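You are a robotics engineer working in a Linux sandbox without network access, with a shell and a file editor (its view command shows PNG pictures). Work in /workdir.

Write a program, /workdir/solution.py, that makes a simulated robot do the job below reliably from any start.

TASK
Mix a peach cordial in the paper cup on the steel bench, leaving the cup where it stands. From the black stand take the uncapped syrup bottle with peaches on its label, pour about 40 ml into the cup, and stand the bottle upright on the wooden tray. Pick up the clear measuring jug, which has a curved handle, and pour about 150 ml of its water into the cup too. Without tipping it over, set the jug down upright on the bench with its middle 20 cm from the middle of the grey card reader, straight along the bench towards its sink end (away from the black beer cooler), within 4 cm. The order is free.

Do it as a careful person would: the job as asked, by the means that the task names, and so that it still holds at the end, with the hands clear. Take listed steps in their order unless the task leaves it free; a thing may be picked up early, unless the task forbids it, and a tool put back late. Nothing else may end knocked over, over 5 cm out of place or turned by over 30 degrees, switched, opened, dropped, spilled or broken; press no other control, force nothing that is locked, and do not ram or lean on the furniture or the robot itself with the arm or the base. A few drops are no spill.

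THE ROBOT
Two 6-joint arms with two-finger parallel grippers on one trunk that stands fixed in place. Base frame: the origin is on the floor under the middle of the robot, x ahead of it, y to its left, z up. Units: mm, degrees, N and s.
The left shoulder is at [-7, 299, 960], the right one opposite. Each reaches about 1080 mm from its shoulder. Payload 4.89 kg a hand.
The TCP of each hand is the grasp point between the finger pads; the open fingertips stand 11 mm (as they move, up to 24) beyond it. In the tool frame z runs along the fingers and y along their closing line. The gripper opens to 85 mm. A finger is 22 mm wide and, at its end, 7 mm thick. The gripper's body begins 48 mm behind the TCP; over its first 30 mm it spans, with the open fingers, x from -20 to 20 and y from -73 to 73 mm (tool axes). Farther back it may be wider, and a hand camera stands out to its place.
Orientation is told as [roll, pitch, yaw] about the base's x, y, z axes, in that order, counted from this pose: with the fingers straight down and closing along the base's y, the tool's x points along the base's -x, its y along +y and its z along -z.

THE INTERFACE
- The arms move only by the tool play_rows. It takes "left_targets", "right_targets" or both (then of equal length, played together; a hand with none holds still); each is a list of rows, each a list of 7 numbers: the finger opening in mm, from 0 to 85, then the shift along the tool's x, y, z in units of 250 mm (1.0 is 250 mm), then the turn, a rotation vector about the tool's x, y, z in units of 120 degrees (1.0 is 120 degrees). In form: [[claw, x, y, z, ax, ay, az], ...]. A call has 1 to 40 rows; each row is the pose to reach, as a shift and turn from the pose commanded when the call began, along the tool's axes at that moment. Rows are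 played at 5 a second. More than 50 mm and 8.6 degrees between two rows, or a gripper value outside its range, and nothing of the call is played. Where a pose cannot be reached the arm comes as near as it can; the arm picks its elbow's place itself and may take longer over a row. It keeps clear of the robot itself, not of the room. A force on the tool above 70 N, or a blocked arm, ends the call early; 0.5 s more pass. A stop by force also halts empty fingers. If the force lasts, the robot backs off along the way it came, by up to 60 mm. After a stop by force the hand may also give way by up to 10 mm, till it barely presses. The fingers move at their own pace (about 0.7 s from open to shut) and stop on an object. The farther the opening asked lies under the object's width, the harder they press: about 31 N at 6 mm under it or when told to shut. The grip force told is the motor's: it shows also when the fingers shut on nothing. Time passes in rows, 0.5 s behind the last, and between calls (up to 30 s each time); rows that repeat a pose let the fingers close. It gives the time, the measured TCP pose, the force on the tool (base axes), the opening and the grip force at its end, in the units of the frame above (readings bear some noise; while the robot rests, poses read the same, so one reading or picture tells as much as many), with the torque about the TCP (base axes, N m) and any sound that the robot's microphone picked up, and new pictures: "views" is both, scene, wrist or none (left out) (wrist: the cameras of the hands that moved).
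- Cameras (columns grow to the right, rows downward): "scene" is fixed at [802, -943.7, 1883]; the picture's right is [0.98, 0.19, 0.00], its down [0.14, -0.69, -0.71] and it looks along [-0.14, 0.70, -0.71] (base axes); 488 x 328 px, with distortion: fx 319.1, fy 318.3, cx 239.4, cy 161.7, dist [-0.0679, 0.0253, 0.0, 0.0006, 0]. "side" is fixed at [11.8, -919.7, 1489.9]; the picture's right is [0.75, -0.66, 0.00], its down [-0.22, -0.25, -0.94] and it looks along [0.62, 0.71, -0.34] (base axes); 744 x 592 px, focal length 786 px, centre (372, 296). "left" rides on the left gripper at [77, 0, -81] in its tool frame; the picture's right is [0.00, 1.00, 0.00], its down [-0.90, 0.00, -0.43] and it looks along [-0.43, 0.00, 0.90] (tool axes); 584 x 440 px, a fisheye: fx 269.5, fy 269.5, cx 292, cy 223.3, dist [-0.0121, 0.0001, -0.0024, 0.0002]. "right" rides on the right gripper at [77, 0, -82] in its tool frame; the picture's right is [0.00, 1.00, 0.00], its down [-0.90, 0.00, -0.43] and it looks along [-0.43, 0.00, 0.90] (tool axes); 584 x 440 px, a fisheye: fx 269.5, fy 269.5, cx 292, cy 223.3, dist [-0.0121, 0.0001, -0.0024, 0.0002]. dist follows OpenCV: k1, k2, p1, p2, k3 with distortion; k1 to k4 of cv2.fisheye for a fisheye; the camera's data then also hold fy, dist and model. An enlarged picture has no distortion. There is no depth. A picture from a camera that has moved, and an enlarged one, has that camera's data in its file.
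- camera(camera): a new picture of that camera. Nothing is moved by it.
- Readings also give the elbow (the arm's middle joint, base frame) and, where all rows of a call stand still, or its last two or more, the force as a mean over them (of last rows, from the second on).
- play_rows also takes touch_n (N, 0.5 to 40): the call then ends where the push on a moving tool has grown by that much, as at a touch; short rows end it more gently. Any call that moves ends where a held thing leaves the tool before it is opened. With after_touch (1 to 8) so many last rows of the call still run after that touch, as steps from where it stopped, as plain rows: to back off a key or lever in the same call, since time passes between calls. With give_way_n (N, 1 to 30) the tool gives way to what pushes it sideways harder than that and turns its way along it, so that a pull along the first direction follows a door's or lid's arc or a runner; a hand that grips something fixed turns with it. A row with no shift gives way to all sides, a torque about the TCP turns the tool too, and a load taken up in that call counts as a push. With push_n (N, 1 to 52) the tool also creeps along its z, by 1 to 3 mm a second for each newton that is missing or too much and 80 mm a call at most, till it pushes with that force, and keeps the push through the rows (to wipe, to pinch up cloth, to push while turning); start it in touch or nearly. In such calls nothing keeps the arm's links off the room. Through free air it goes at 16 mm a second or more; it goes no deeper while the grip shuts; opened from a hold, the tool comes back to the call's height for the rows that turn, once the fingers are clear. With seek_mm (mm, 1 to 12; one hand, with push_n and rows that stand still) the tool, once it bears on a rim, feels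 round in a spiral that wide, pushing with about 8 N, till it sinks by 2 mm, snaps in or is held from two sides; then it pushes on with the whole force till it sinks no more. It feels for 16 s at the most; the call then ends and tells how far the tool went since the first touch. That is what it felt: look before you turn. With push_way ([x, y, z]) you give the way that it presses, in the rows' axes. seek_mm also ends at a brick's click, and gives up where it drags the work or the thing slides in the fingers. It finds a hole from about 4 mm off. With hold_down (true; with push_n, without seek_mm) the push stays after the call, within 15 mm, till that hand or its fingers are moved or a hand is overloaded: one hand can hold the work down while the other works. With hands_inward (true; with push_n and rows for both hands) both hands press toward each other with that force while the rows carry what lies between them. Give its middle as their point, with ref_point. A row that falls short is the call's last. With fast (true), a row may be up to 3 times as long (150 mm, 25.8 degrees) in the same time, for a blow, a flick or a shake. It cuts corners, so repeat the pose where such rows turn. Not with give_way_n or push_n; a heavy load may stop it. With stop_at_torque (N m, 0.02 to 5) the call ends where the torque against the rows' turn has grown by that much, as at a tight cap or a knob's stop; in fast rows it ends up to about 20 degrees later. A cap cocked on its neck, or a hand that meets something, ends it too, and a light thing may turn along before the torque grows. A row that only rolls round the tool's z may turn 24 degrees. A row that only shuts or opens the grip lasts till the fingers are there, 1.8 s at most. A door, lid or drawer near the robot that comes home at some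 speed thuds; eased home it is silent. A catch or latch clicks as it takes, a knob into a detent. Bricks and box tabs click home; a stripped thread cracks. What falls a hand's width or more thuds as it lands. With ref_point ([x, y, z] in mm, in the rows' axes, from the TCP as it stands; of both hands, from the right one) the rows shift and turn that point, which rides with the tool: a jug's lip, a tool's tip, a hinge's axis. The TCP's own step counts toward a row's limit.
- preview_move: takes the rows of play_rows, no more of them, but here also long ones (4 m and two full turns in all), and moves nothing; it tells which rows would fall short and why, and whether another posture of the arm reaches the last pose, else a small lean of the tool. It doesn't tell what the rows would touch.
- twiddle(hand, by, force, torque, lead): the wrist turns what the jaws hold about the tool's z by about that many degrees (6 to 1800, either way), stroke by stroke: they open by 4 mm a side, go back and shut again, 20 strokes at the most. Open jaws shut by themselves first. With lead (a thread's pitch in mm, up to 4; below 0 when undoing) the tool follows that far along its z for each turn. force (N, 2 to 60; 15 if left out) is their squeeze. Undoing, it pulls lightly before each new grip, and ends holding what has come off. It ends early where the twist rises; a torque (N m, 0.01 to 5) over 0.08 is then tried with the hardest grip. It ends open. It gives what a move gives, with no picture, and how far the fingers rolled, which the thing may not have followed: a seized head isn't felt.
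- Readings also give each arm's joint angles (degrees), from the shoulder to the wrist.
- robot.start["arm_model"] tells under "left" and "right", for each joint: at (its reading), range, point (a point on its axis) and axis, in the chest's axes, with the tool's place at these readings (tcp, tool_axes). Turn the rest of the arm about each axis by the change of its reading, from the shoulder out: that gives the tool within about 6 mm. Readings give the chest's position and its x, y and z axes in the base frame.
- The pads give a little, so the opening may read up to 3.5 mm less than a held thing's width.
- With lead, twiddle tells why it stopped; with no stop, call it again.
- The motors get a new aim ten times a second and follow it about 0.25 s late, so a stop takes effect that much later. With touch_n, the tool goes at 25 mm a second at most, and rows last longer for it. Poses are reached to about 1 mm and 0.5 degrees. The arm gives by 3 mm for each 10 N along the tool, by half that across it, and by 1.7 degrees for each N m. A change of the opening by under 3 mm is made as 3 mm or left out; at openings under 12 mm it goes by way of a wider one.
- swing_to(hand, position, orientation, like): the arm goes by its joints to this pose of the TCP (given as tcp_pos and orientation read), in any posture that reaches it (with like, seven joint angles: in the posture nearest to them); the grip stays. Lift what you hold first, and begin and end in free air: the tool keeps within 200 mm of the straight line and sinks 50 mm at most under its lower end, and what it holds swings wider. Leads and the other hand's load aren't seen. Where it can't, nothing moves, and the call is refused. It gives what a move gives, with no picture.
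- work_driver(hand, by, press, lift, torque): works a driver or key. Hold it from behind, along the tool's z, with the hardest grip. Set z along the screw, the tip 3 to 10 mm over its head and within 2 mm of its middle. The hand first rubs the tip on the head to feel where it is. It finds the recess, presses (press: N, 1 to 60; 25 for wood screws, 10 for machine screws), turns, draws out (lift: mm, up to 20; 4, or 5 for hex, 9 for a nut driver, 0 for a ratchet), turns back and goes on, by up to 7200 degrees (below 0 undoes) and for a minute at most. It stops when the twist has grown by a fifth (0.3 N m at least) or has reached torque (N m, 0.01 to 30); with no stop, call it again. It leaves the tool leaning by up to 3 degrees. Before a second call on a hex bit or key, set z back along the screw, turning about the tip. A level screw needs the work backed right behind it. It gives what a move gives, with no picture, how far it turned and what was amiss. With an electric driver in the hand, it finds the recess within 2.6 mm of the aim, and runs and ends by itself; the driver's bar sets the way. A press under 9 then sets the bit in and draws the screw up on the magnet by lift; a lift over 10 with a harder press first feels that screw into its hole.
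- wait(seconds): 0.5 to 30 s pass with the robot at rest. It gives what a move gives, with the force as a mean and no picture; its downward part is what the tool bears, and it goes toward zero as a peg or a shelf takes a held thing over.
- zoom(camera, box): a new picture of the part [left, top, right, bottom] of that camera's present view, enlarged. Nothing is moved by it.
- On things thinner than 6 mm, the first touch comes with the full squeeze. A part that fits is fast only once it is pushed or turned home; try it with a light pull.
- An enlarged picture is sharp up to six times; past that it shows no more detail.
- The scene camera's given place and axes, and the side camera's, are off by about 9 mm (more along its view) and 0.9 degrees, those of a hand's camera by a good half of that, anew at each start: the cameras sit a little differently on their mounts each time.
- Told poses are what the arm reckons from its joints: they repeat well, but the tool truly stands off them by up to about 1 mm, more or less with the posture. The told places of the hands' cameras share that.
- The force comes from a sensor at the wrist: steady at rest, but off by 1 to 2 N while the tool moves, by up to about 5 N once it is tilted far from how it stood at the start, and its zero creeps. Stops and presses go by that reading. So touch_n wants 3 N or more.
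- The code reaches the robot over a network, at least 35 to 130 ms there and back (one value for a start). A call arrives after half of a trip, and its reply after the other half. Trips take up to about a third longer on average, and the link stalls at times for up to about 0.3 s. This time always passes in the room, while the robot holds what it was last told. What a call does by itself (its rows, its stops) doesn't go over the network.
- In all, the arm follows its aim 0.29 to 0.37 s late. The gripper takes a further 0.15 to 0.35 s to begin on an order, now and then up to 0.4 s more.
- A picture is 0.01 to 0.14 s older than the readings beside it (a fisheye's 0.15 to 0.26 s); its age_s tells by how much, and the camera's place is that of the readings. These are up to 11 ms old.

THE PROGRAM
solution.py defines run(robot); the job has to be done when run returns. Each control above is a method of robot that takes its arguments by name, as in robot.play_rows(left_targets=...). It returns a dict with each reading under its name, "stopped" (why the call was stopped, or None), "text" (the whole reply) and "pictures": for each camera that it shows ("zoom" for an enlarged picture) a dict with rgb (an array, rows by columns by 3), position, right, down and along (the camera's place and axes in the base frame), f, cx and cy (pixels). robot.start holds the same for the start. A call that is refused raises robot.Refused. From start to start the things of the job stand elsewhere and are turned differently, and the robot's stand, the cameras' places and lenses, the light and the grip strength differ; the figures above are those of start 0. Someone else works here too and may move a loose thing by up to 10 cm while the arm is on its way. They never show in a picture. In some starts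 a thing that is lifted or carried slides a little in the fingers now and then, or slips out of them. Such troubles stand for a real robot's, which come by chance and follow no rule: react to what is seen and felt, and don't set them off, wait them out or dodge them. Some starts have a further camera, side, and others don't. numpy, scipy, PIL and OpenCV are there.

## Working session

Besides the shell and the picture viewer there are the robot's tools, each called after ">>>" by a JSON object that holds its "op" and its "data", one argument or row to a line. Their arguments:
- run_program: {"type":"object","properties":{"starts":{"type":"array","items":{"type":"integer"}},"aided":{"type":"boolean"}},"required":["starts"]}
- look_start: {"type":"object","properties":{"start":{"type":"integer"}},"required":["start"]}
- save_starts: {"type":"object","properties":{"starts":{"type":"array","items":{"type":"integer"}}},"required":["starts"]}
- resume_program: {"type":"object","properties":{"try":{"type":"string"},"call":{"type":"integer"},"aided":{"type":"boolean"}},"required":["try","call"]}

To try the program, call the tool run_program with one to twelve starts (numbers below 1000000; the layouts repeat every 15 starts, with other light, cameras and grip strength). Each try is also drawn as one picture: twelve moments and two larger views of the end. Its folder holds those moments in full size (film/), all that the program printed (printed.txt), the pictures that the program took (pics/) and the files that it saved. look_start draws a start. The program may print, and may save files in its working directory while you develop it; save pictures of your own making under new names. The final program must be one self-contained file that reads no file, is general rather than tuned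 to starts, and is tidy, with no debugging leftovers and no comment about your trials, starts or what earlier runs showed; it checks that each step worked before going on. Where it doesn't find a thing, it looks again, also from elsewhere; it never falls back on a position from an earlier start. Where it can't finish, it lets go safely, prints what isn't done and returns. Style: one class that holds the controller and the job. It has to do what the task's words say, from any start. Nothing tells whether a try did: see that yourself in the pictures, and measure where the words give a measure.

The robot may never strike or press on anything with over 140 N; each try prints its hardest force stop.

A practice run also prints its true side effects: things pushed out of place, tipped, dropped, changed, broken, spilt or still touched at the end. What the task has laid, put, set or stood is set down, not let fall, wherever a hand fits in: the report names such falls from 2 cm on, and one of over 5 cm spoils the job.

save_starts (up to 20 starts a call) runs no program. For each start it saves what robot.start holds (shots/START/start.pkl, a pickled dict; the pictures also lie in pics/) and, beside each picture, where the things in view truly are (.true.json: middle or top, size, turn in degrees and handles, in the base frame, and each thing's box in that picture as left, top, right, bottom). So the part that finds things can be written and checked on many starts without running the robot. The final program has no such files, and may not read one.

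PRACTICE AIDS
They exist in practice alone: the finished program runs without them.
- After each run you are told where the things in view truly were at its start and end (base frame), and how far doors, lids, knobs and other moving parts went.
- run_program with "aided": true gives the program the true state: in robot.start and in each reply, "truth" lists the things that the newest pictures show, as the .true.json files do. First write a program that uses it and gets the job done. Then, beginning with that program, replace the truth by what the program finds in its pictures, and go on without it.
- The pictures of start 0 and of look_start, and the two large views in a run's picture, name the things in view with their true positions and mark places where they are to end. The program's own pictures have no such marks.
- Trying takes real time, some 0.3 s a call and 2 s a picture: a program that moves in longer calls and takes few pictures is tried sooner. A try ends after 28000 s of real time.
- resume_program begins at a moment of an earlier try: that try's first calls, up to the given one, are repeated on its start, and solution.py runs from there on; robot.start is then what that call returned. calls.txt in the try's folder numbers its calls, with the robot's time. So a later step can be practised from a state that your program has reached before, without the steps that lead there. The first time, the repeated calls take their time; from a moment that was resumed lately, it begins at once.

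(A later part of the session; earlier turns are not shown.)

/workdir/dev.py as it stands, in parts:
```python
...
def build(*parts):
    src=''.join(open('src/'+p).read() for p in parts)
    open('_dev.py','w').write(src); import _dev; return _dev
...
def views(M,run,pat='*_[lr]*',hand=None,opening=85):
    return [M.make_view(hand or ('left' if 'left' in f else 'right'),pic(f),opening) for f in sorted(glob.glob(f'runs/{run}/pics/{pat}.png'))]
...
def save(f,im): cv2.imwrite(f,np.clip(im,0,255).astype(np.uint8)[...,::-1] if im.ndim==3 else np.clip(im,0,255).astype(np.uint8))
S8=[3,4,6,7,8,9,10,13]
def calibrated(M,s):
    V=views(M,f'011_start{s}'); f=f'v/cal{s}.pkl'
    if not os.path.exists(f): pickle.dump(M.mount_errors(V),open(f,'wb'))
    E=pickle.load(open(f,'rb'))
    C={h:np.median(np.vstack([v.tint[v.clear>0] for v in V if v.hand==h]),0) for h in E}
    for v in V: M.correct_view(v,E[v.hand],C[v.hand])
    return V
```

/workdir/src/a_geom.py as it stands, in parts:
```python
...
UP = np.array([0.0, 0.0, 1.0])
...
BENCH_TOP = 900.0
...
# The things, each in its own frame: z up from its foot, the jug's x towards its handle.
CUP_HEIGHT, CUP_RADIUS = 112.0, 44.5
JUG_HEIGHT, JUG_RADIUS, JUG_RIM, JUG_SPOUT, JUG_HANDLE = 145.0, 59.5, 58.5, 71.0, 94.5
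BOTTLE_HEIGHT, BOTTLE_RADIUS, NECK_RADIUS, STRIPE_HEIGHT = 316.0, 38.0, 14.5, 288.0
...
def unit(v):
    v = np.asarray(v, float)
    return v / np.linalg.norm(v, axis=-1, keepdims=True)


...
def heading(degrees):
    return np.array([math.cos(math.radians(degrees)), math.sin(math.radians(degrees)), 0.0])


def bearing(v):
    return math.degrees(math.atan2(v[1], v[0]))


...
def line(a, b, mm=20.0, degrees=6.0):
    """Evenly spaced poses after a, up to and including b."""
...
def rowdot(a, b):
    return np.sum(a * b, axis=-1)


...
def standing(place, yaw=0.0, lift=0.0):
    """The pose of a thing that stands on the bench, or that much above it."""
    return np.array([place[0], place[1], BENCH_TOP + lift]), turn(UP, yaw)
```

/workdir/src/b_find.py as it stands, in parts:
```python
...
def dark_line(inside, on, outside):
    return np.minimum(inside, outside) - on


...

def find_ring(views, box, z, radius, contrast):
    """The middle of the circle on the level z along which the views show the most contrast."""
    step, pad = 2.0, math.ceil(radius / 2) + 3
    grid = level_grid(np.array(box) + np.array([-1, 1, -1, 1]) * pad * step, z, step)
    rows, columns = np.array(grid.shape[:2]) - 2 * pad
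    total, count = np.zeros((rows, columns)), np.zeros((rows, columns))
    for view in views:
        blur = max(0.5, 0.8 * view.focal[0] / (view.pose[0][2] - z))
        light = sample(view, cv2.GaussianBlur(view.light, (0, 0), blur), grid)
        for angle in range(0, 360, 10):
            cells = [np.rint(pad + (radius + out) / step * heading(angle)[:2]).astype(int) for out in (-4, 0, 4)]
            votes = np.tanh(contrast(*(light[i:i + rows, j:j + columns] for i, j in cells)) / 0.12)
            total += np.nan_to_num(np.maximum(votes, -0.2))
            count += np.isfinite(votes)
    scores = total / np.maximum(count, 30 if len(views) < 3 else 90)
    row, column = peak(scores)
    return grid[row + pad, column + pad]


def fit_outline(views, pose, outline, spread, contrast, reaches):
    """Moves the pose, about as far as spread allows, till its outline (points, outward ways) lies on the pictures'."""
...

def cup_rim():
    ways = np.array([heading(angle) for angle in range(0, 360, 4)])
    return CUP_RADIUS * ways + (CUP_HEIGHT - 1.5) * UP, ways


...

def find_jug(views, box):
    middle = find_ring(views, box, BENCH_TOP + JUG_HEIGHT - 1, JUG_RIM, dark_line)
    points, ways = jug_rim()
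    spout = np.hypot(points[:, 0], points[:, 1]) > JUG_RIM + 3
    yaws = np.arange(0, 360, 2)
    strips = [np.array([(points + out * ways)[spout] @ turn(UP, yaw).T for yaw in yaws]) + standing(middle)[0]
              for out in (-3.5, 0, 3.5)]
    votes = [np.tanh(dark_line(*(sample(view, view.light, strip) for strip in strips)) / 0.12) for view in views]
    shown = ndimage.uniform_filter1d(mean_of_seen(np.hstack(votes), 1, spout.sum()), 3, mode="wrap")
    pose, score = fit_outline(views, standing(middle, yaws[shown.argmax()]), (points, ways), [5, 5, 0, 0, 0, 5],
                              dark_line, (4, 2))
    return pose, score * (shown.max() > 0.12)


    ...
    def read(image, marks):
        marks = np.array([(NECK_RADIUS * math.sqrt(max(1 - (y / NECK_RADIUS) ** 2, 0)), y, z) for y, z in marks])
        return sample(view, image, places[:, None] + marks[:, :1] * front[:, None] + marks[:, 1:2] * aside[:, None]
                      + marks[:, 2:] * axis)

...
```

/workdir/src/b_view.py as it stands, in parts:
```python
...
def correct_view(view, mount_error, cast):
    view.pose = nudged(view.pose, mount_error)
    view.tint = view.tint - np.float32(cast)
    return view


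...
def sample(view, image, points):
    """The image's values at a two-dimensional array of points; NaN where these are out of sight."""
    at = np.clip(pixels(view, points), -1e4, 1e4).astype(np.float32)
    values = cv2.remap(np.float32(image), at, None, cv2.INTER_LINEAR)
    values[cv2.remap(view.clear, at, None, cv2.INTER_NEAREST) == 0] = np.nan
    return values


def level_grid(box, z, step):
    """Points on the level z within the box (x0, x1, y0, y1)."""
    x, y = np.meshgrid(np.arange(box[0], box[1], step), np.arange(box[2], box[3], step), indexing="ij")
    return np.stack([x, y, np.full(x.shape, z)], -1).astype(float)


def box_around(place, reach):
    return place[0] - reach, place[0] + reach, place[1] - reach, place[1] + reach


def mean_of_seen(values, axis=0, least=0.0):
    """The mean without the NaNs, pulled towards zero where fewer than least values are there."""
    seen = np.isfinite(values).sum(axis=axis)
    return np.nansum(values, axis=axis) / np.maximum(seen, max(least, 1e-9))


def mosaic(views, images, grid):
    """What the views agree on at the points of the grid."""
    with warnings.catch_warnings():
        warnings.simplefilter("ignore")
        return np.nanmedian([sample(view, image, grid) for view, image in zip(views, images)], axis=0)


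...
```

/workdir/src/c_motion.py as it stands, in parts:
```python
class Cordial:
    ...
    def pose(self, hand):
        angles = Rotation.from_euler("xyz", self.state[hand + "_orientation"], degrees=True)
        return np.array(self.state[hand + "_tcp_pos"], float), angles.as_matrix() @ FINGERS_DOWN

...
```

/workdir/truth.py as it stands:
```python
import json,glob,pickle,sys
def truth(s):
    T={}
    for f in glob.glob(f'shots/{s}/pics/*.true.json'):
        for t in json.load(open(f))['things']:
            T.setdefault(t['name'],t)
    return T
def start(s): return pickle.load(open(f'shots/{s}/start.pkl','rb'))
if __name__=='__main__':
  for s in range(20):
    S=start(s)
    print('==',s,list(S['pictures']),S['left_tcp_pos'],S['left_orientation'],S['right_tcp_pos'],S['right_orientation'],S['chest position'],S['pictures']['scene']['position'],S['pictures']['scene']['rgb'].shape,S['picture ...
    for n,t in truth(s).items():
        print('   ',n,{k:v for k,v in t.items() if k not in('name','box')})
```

View /workdir/v/a.png

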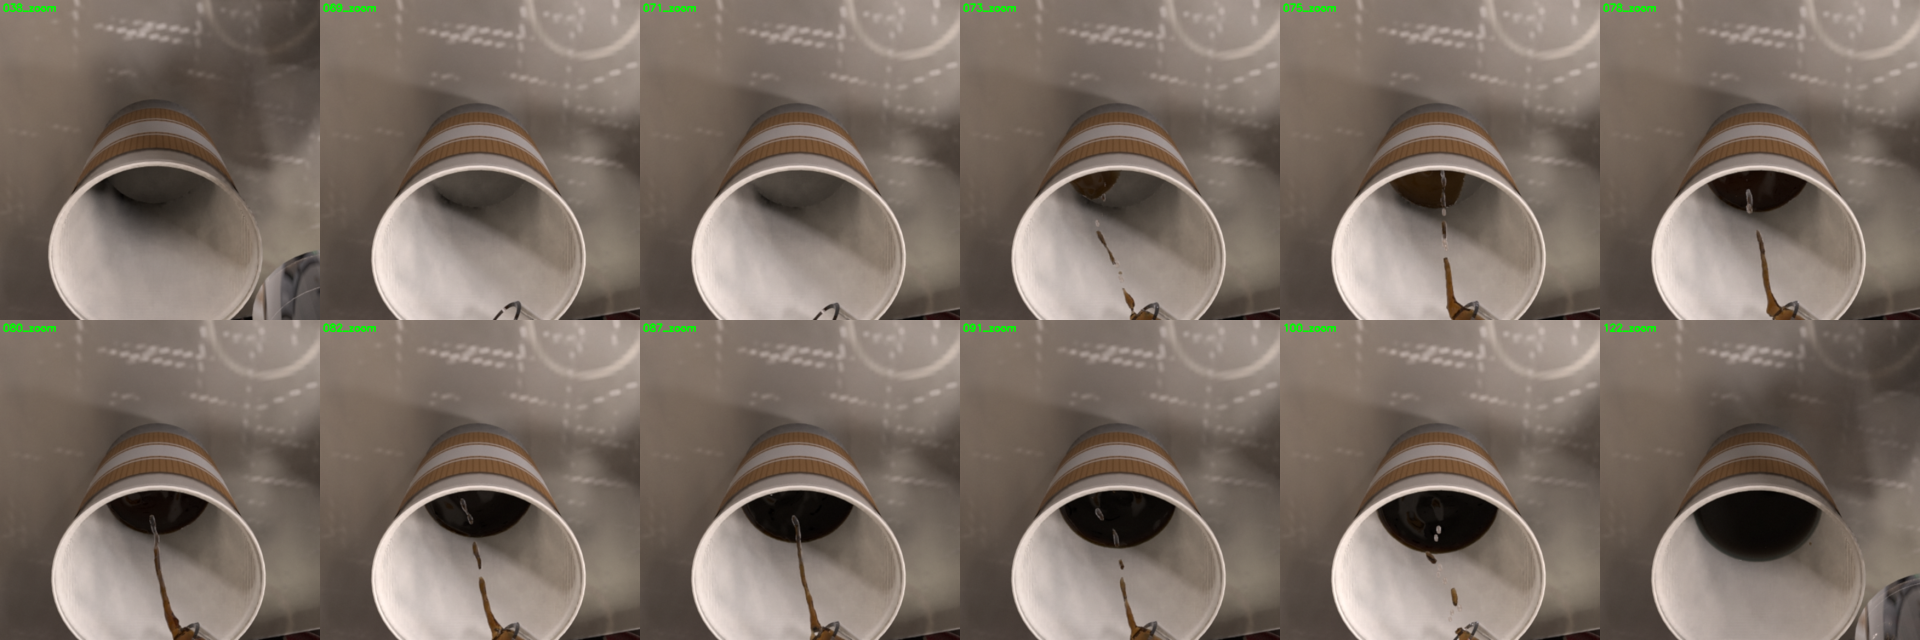

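```bash
cd /workdir; python - <<'E'
s=open('src/b_find.py').read()
old=s[s.index('def cup_rim'):s.index('def find_jug')]
new='''def fit_cup(view, pose, reaches):
    """Moves the cup's pose to where the view shows the far side and the flanks of its rim."""
    middle = pose[0] + (CUP_HEIGHT - CUP_ROLL) * UP
    ways = np.array([heading(bearing(middle - view.pose[0]) + angle) for angle in range(-117, 118, 3)])
    sights = unit(middle + CUP_RADIUS * ways - view.pose[0])
    outward = unit(np.cross(sights, np.cross(ways, UP)))
    outward *= np.sign(rowdot(outward, ways))[:, None]
    points = (CUP_RADIUS - CUP_ROLL) * ways + CUP_ROLL * outward + (CUP_HEIGHT - CUP_ROLL) * UP
    return fit_outline([view], standing(pose[0]), (points, ways), [5, 5, 0, 0, 0, 0], bright_rim, reaches)


def find_cup(views, box):
    middle = find_ring(views, box, BENCH_TOP + CUP_HEIGHT - CUP_ROLL, CUP_RADIUS, bright_rim)
    return max((fit_cup(view, standing(middle), (4, 2)) for view in views), key=lambda found: found[1])


def cup_bore(z):
    return CUP_FLOOR_BORE + (CUP_TOP_BORE - CUP_FLOOR_BORE) * (z - CUP_FLOOR) / (CUP_HEIGHT - CUP_FLOOR)


def cup_volume(level):
    a, b = cup_bore(CUP_FLOOR), cup_bore(level)
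    return math.pi / 3000 * (level - CUP_FLOOR) * (a * a + a * b + b * b)


def far_wall(view, image, cup):
    """The image on the cup's far inner wall, by direction and by height; NaN where the near rim hides it."""
    ways = np.array([heading(bearing(cup[0] - view.pose[0]) + angle) for angle in range(-60, 61, 2)])
    points = ways[:, None] * cup_bore(WALL_HEIGHTS)[:, None] + WALL_HEIGHTS[:, None] * UP
    eye = view.pose[0] - cup[0]
    at_rim = points + (eye - points) * (CUP_HEIGHT - points[..., 2:]) / (eye[2] - points[..., 2:])
    values = sample(view, image, cup[0] + points)
    values[(np.hypot(at_rim[..., 0], at_rim[..., 1]) > CUP_TOP_BORE - 3) & (rowdot(at_rim, ways[30]) < 0)] = np.nan
    return values


def cup_level(view, cup, lowest):
    """The height at which the drink meets the cup's wall, and how clear that edge is."""
    wall = far_wall(view, cv2.GaussianBlur(view.light, (0, 0), 1.0), cup)
    rise = (np.roll(wall, -5, axis=1) - np.roll(wall, 5, axis=1))[:, 5:-5]
    heights = WALL_HEIGHTS[5:-5]
    shown = ndimage.gaussian_filter1d(mean_of_seen(np.tanh(rise / 0.15), least=15), 3) * (heights > lowest)
    near = np.abs(heights - heights[shown.argmax()]) < 3
    edges = np.nan_to_num(rise[:, near])
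    edges = edges[edges.max(axis=1) > 0.5 * np.percentile(edges.max(axis=1), 75)]
    if not len(edges):
        return CUP_FLOOR, 0.0
    levels = np.sort(heights[near][edges.argmax(axis=1)])
    return levels[len(levels) // 4:len(levels) - len(levels) // 4].mean(), shown.max()


'''
s=s.replace(old,new)
open('src/b_find.py','w').write(s)
s=open('src/a_geom.py').read()
s=s.replace('CUP_HEIGHT, CUP_RADIUS = 112.0, 44.5\n','CUP_HEIGHT, CUP_RADIUS, CUP_ROLL = 112.0, 44.7, 1.6\nCUP_FLOOR, CUP_FLOOR_BORE, CUP_TOP_BORE = 6.0, 29.5, 42.0\nWALL_HEIGHTS = np.arange(-6, 102, 0.25)\n')
open('src/a_geom.py','w').write(s)
E
cat > t3.py <<'E'
from dev import *
import time
M=build('a_geom.py','b_view.py','b_find.py')
ims=[]
for run in('008_start0','010_start0'):
    V=views(M,run,'*_zoom','left'); cup,sc=M.find_cup(V[:1],M.box_around((699,121),60)); print(cup[0],sc); out=[]
    for i,v in enumerate(V):
        t=time.time(); c,sc=M.fit_cup(v,cup,(2,1)); l,q=M.cup_level(v,c,0); out.append(f'{l:.1f}/{M.cup_volume(l):.0f}/{q:.2f}/{sc:.2f}')
        if i%5==0: w=np.nan_to_num(M.far_wall(v,v.rgb,c)); w[:4,np.abs(M.WALL_HEIGHTS-l)<0.2]=(0,255,0); ims.append(cv2.resize(w.transpose(1,0,2)[::-1],None,fx=2.4,fy=1.5))
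    print(' '.join(out),time.time()-t)
save('v/a.png',np.hstack(ims))
E
python t3.py 2>&1 | grep -v -i warn
```

```text
[666.5  78.8 900. ] 0.26582278481012656
61.0/186/0.28/0.30 65.4/204/0.25/0.25 65.8/206/0.25/0.30 65.4/204/0.25/0.29 63.2/195/0.24/0.25 64.0/198/0.23/0.25 64.7/201/0.27/0.27 29.3/70/0.24/0.28 65.6/205/0.23/0.24 65.8/205/0.23/0.22 65.5/205/0.23/0.29 65.4/204/0.22/0.25 65.1/203/0.22/0.28 32.0/79/0.20/0.27 31.4/77/0.20/0.30 30.2/73/0.22/0.27 29.4/70/0.21/0.20 60.1/182/0.21/0.29 61.9/189/0.20/0.27 30.2/73/0.21/0.28 24.3/54/0.21/0.18 26.4/60/0.20/0.29 26.7/61/0.22/0.23 22.5/48/0.21/0.33 27.7/65/0.18/0.27 26.5/61/0.19/0.30 22.9/49/0.20/0.29 59.0/178/0.21/0.20 60.0/182/0.20/0.29 63.8/197/0.20/0.29 99.5/363/0.23/0.32 59.4/179/0.23/0.29 57.5/172/0.22/0.32 58.0/174/0.22/0.23 57.9/173/0.22/0.32 57.5/172/0.32/0.33 0.022118806838989258
[692.8 122.8 900. ] 0.8227848101265823
35.6/91/1.00/0.68 35.6/91/1.00/0.67 35.6/91/1.00/0.61 35.2/90/0.75/0.76 39.8/105/0.58/0.63 42.4/115/0.46/0.66 48.0/135/0.63/0.65 50.6/145/0.79/0.63 56.3/167/0.47/0.66 58.6/176/0.75/0.61 65.3/204/0.83/0.65 67.2/212/0.80/0.76 72.6/235/0.78/0.68 73.8/240/0.75/0.67 77.9/259/0.82/0.77 80.2/269/0.47/0.67 82.4/279/0.96/0.66 84.0/287/0.93/0.65 87.4/303/0.99/0.65 88.9/310/0.96/0.65 91.4/322/1.00/0.63 93.3/332/0.99/0.67 0.01638507843017578
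```

View /workdir/v/a.png

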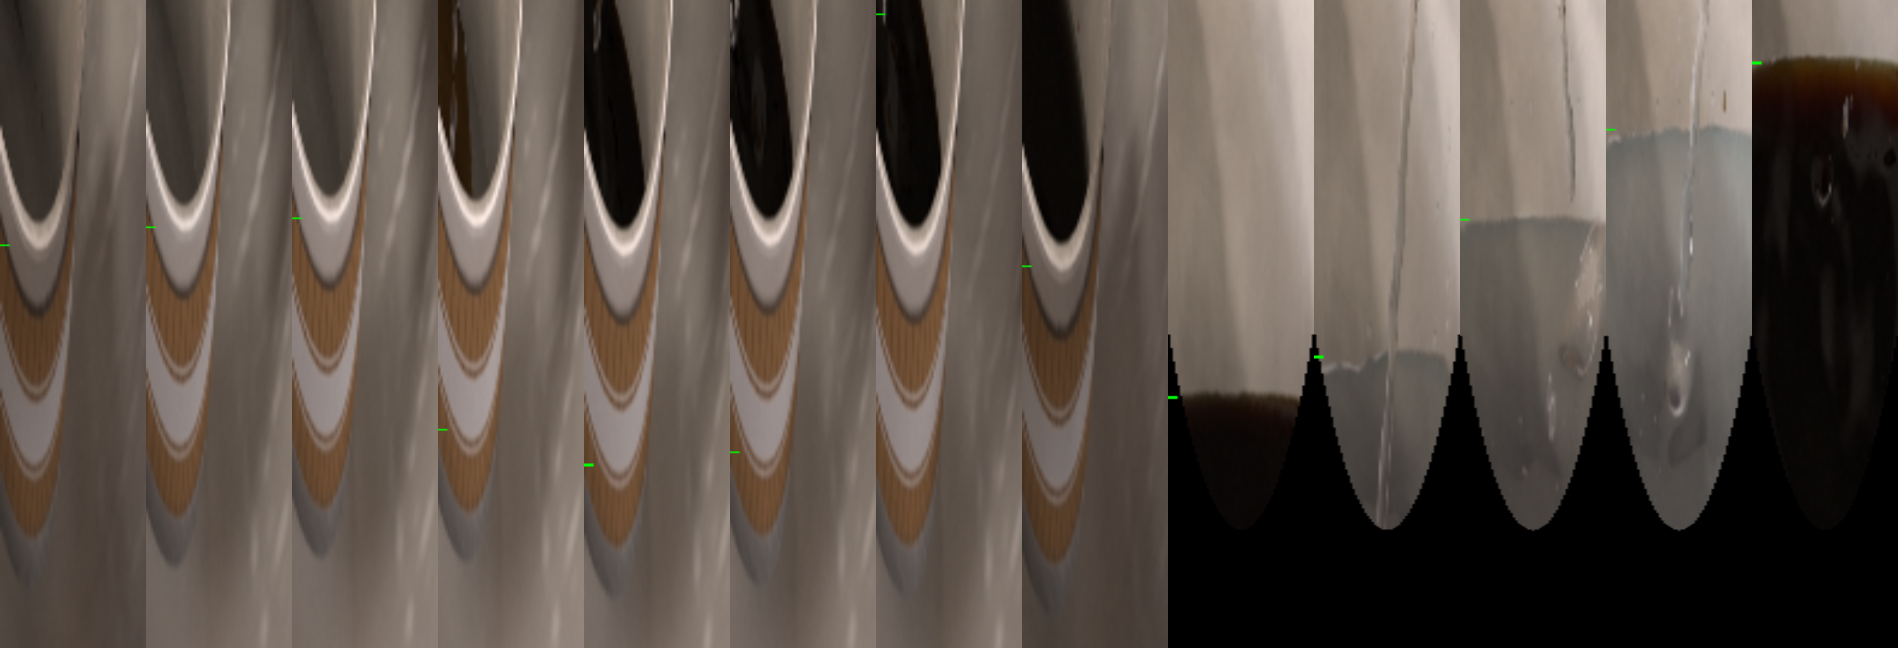

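```bash
cd /workdir; cat > t3.py <<'E'
from dev import *
from truth import truth
M=build('a_geom.py','b_view.py','b_find.py')
for s,i in((9,9),(4,5),(10,9),(13,5)):
    V=calibrated(M,s); v=V[i]; c=np.array([*truth(s)['paper cup']['centre'][:2],900.])
    z=np.arange(0,116,4.); ways=np.array([M.heading(M.bearing(v.pose[0]-c)+a) for a in range(-30,31,10)])
    P=c+ways[:,None]*(30+13*z/112)[:,None]+z[:,None]*M.UP
    print(np.round(np.nanmean(M.sample(v,v.tint.sum(2),P),0)*100).astype(int))
print(z.astype(int))
E
python t3.py 2>&1 | grep -v -i warn
```

```text
  print(np.round(np.nanmean(M.sample(v,v.tint.sum(2),P),0)*100).astype(int))
  print(np.round(np.nanmean(M.sample(v,v.tint.sum(2),P),0)*100).astype(int))
[ 5  3  1 -1  1  7 20 36 46 47 39 23  8 -3 -8 -8 -3  9 26 42 50 49 36 14  0 -4 -5 -6 -8]
[ -1  -4  -5  -3   3  15  28  37  38  29  15   2  -6 -10  -9  -5   6  22  37  45  42  28  10  -2  -6  -7  -7  -7  -6]
[-9223372036854775808 -9223372036854775808 -9223372036854775808 -9223372036854775808 -9223372036854775808 -9223372036854775808 -9223372036854775808 -9223372036854775808 -9223372036854775808
 -9223372036854775808 -9223372036854775808 -9223372036854775808 -9223372036854775808 -9223372036854775808 -9223372036854775808 -9223372036854775808 -9223372036854775808 -9223372036854775808
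 -9223372036854775808 -9223372036854775808 -9223372036854775808 -9223372036854775808 -9223372036854775808 -9223372036854775808 -9223372036854775808 -9223372036854775808 -9223372036854775808
 -9223372036854775808 -9223372036854775808]
[-1 -2 -2  2  9 20 30 35 34 26 14  4 -3 -6 -5 -1  8 20 34 42 40 27 12  2 -3 -5 -6 -6 -4]
[  0   4   8  12  16  20  24  28  32  36  40  44  48  52  56  60  64  68  72  76  80  84  88  92  96 100 104 108 112]
```

```bash
cd /workdir; python - <<'E'
s=open('src/b_find.py').read()
old=s[s.index('def find_cup'):s.index('def cup_bore')]
new='''def cup_scores(view, places):
    """How much it looks as if a white cup with two brown bands stood at each of the places."""
    front = unit((view.pose[0] - places) * [1, 1, 0])
    aside = np.cross(UP, front)

    def brown(z, angles=(-65, -35, 0, 35, 65)):
        ways = np.array([heading(angle) for angle in angles]) * (30 + 13 * z / CUP_HEIGHT)
        points = places[:, None] + ways[:, :1] * front[:, None] + ways[:, 1:2] * aside[:, None] + z * UP
        return sample(view, view.tint.sum(axis=2), points)

    white = np.maximum(np.abs(brown(57)), np.abs(brown(102)))
    bands = np.tanh((np.minimum(np.minimum(brown(34), brown(81)), 0.6) - white) / 0.25).mean(axis=1)
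    return bands - np.tanh(np.abs(brown(104, (120, 180, 240))) / 0.6).mean(axis=1) / 2


def find_cup(views, box):
    places = level_grid(box, BENCH_TOP, 5.0).reshape(-1, 3)
    for step in (1.5, None):
        parts = np.array_split(places, 4)
        scores = np.array([np.concatenate([cup_scores(view, part) for part in parts]) for view in views])
        scores = mean_of_seen(np.maximum(scores, 0), least=min(2, len(views)))
        place = places[scores.argmax()]
        places = step and level_grid(box_around(place, 8), BENCH_TOP, step).reshape(-1, 3)
    pose, score = max((fit_cup(view, standing(place), (7, 4, 2)) for view in views), key=lambda found: found[1])
    return pose, score * (scores.max() > 0.15)


'''
s=s.replace(old,new)
s=s.replace('def find_ring(views, box, z, radius, contrast):\n    """The middle of the circle on the level z along which the views show the most contrast."""','def find_ring(views, box, z, radius):\n    """The middle of the circle on the level z along which the views best show a dark line."""').replace('np.tanh(contrast(*(light[i:i','np.tanh(dark_line(*(light[i:i').replace('JUG_RIM, dark_line)\n    points','JUG_RIM)\n    points')
open('src/b_find.py','w').write(s)
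E
cat > t3.py <<'E'
from dev import *
import time
from truth import truth
M=build('a_geom.py','b_view.py','b_find.py')
run='008_start0'
V=views(M,run,'*_zoom','left'); N=[int(f.split('/')[-1][:3]) for f in sorted(glob.glob(f'runs/{run}/pics/*_zoom.png'))]
for v in V: M.correct_view(v,np.zeros(6),[0.1,0.08])
cup,sc=M.find_cup(V[:1],M.box_around((699,121),60)); print(cup[0],sc); out=[]
for i,v in enumerate(V):
    c,sc=M.fit_cup(v,cup,(2,1)); l,q=M.cup_level(v,c,0); out.append(f'{91+(i-1)//2}:{l:.1f}/{M.cup_volume(l):.0f}/{q:.1f}')
print(' '.join(out[:1]+out[11:]))
for s in S8:
    V=calibrated(M,s); T=truth(s); b=T['steel work bench']['top']; x,y=b[0]-360,b[1]+750; box=(x+30,x+660,y-950,y-30); t=time.time()
    r=M.find_cup(V,box); c=np.array(T['paper cup']['centre'][:2]); o=[]
    for v in V[2:]:
        q=M.find_cup([v],M.box_around(c,130)); o.append(f'{np.linalg.norm(q[0][0][:2]-c):.0f}/{q[1]:.2f}')
    print(s,r[0][0][:2]-c,round(r[1],2),round(time.time()-t,1),*o)
V=calibrated(M,13); P=M.standing((926,-366),96); ims=[]
for z in (900,909,950,975):
    G=M.level_grid((-220,220,-170,170),0,1.)@P[1].T+P[0]+(z-900)*M.UP; im=np.nan_to_num(M.mosaic(V[6:],[v.rgb for v in V[6:]],G)); im[[220-164,220+164]]=im[:,[170-119,170+119]]=(0,0,255); ims.append(im)
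save('v/a.png',np.hstack(ims))
E
python t3.py 2>&1 | grep -v -i warn
```

```text
[717.6 106.5 900. ] 0.0
90:46.6/130/0.3 96:51.2/147/0.2 96:50.5/145/0.2 97:1.9/-11/0.3 97:2.1/-10/0.3 98:48.8/138/0.3 98:22.1/47/0.3 99:28.9/69/0.3 99:2.2/-10/0.3 100:-0.0/-16/0.3 100:-0.2/-16/0.3 101:62.5/192/0.2 101:64.2/199/0.2 102:63.4/196/0.2 102:0.4/-15/0.4 103:36.4/93/0.3 103:0.0/-16/0.3 104:63.5/196/0.2 104:62.5/192/0.3 105:-0.3/-17/0.2 105:58.6/176/0.2 106:39.0/103/0.2 106:56.6/168/0.3 107:1.1/-13/0.3 107:2.2/-10/0.3 108:68.2/216/0.3
3 [ 0.7 -1.7] 0.89 3.9 2/0.80 1/0.67 197/0.00 1/0.76 3/0.65 201/0.00 195/0.00 195/0.00
4 [ 2.1 -2.6] 0.77 3.8 4/0.68 70/0.00 3/0.78 2/0.68 189/0.00 6/0.63 195/0.00 5/0.65
6 [1.  0.6] 0.89 4.0 49/0.00 16/0.00 193/0.00 2/0.86 6/0.70 4/0.57 195/0.00 4/0.53
7 [-0.6 -0.7] 0.85 3.8 37/0.00 188/0.00 200/0.00 13/0.00 6/0.63 3/0.54 195/0.00 3/0.65
8 [ 1.1 -1.1] 0.0 3.7 2/0.65 195/0.00 1/0.00 195/0.00 3/0.78 41/0.00 195/0.00 3/0.68
9 [0.6 2. ] 0.85 3.7 2/0.66 2/0.76 204/0.00 2/0.85 8/0.57 7/0.66 195/0.00 6/0.53
10 [ 1.6 -0.1] 0.81 3.6 202/0.00 195/0.00 183/0.00 195/0.00 3/0.66 198/0.00 195/0.00 195/0.00
13 [1.2 2.1] 0.72 3.7 2/0.62 6/0.62 210/0.00 5/0.62 2/0.59 2/0.00 195/0.00 4/0.46
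```

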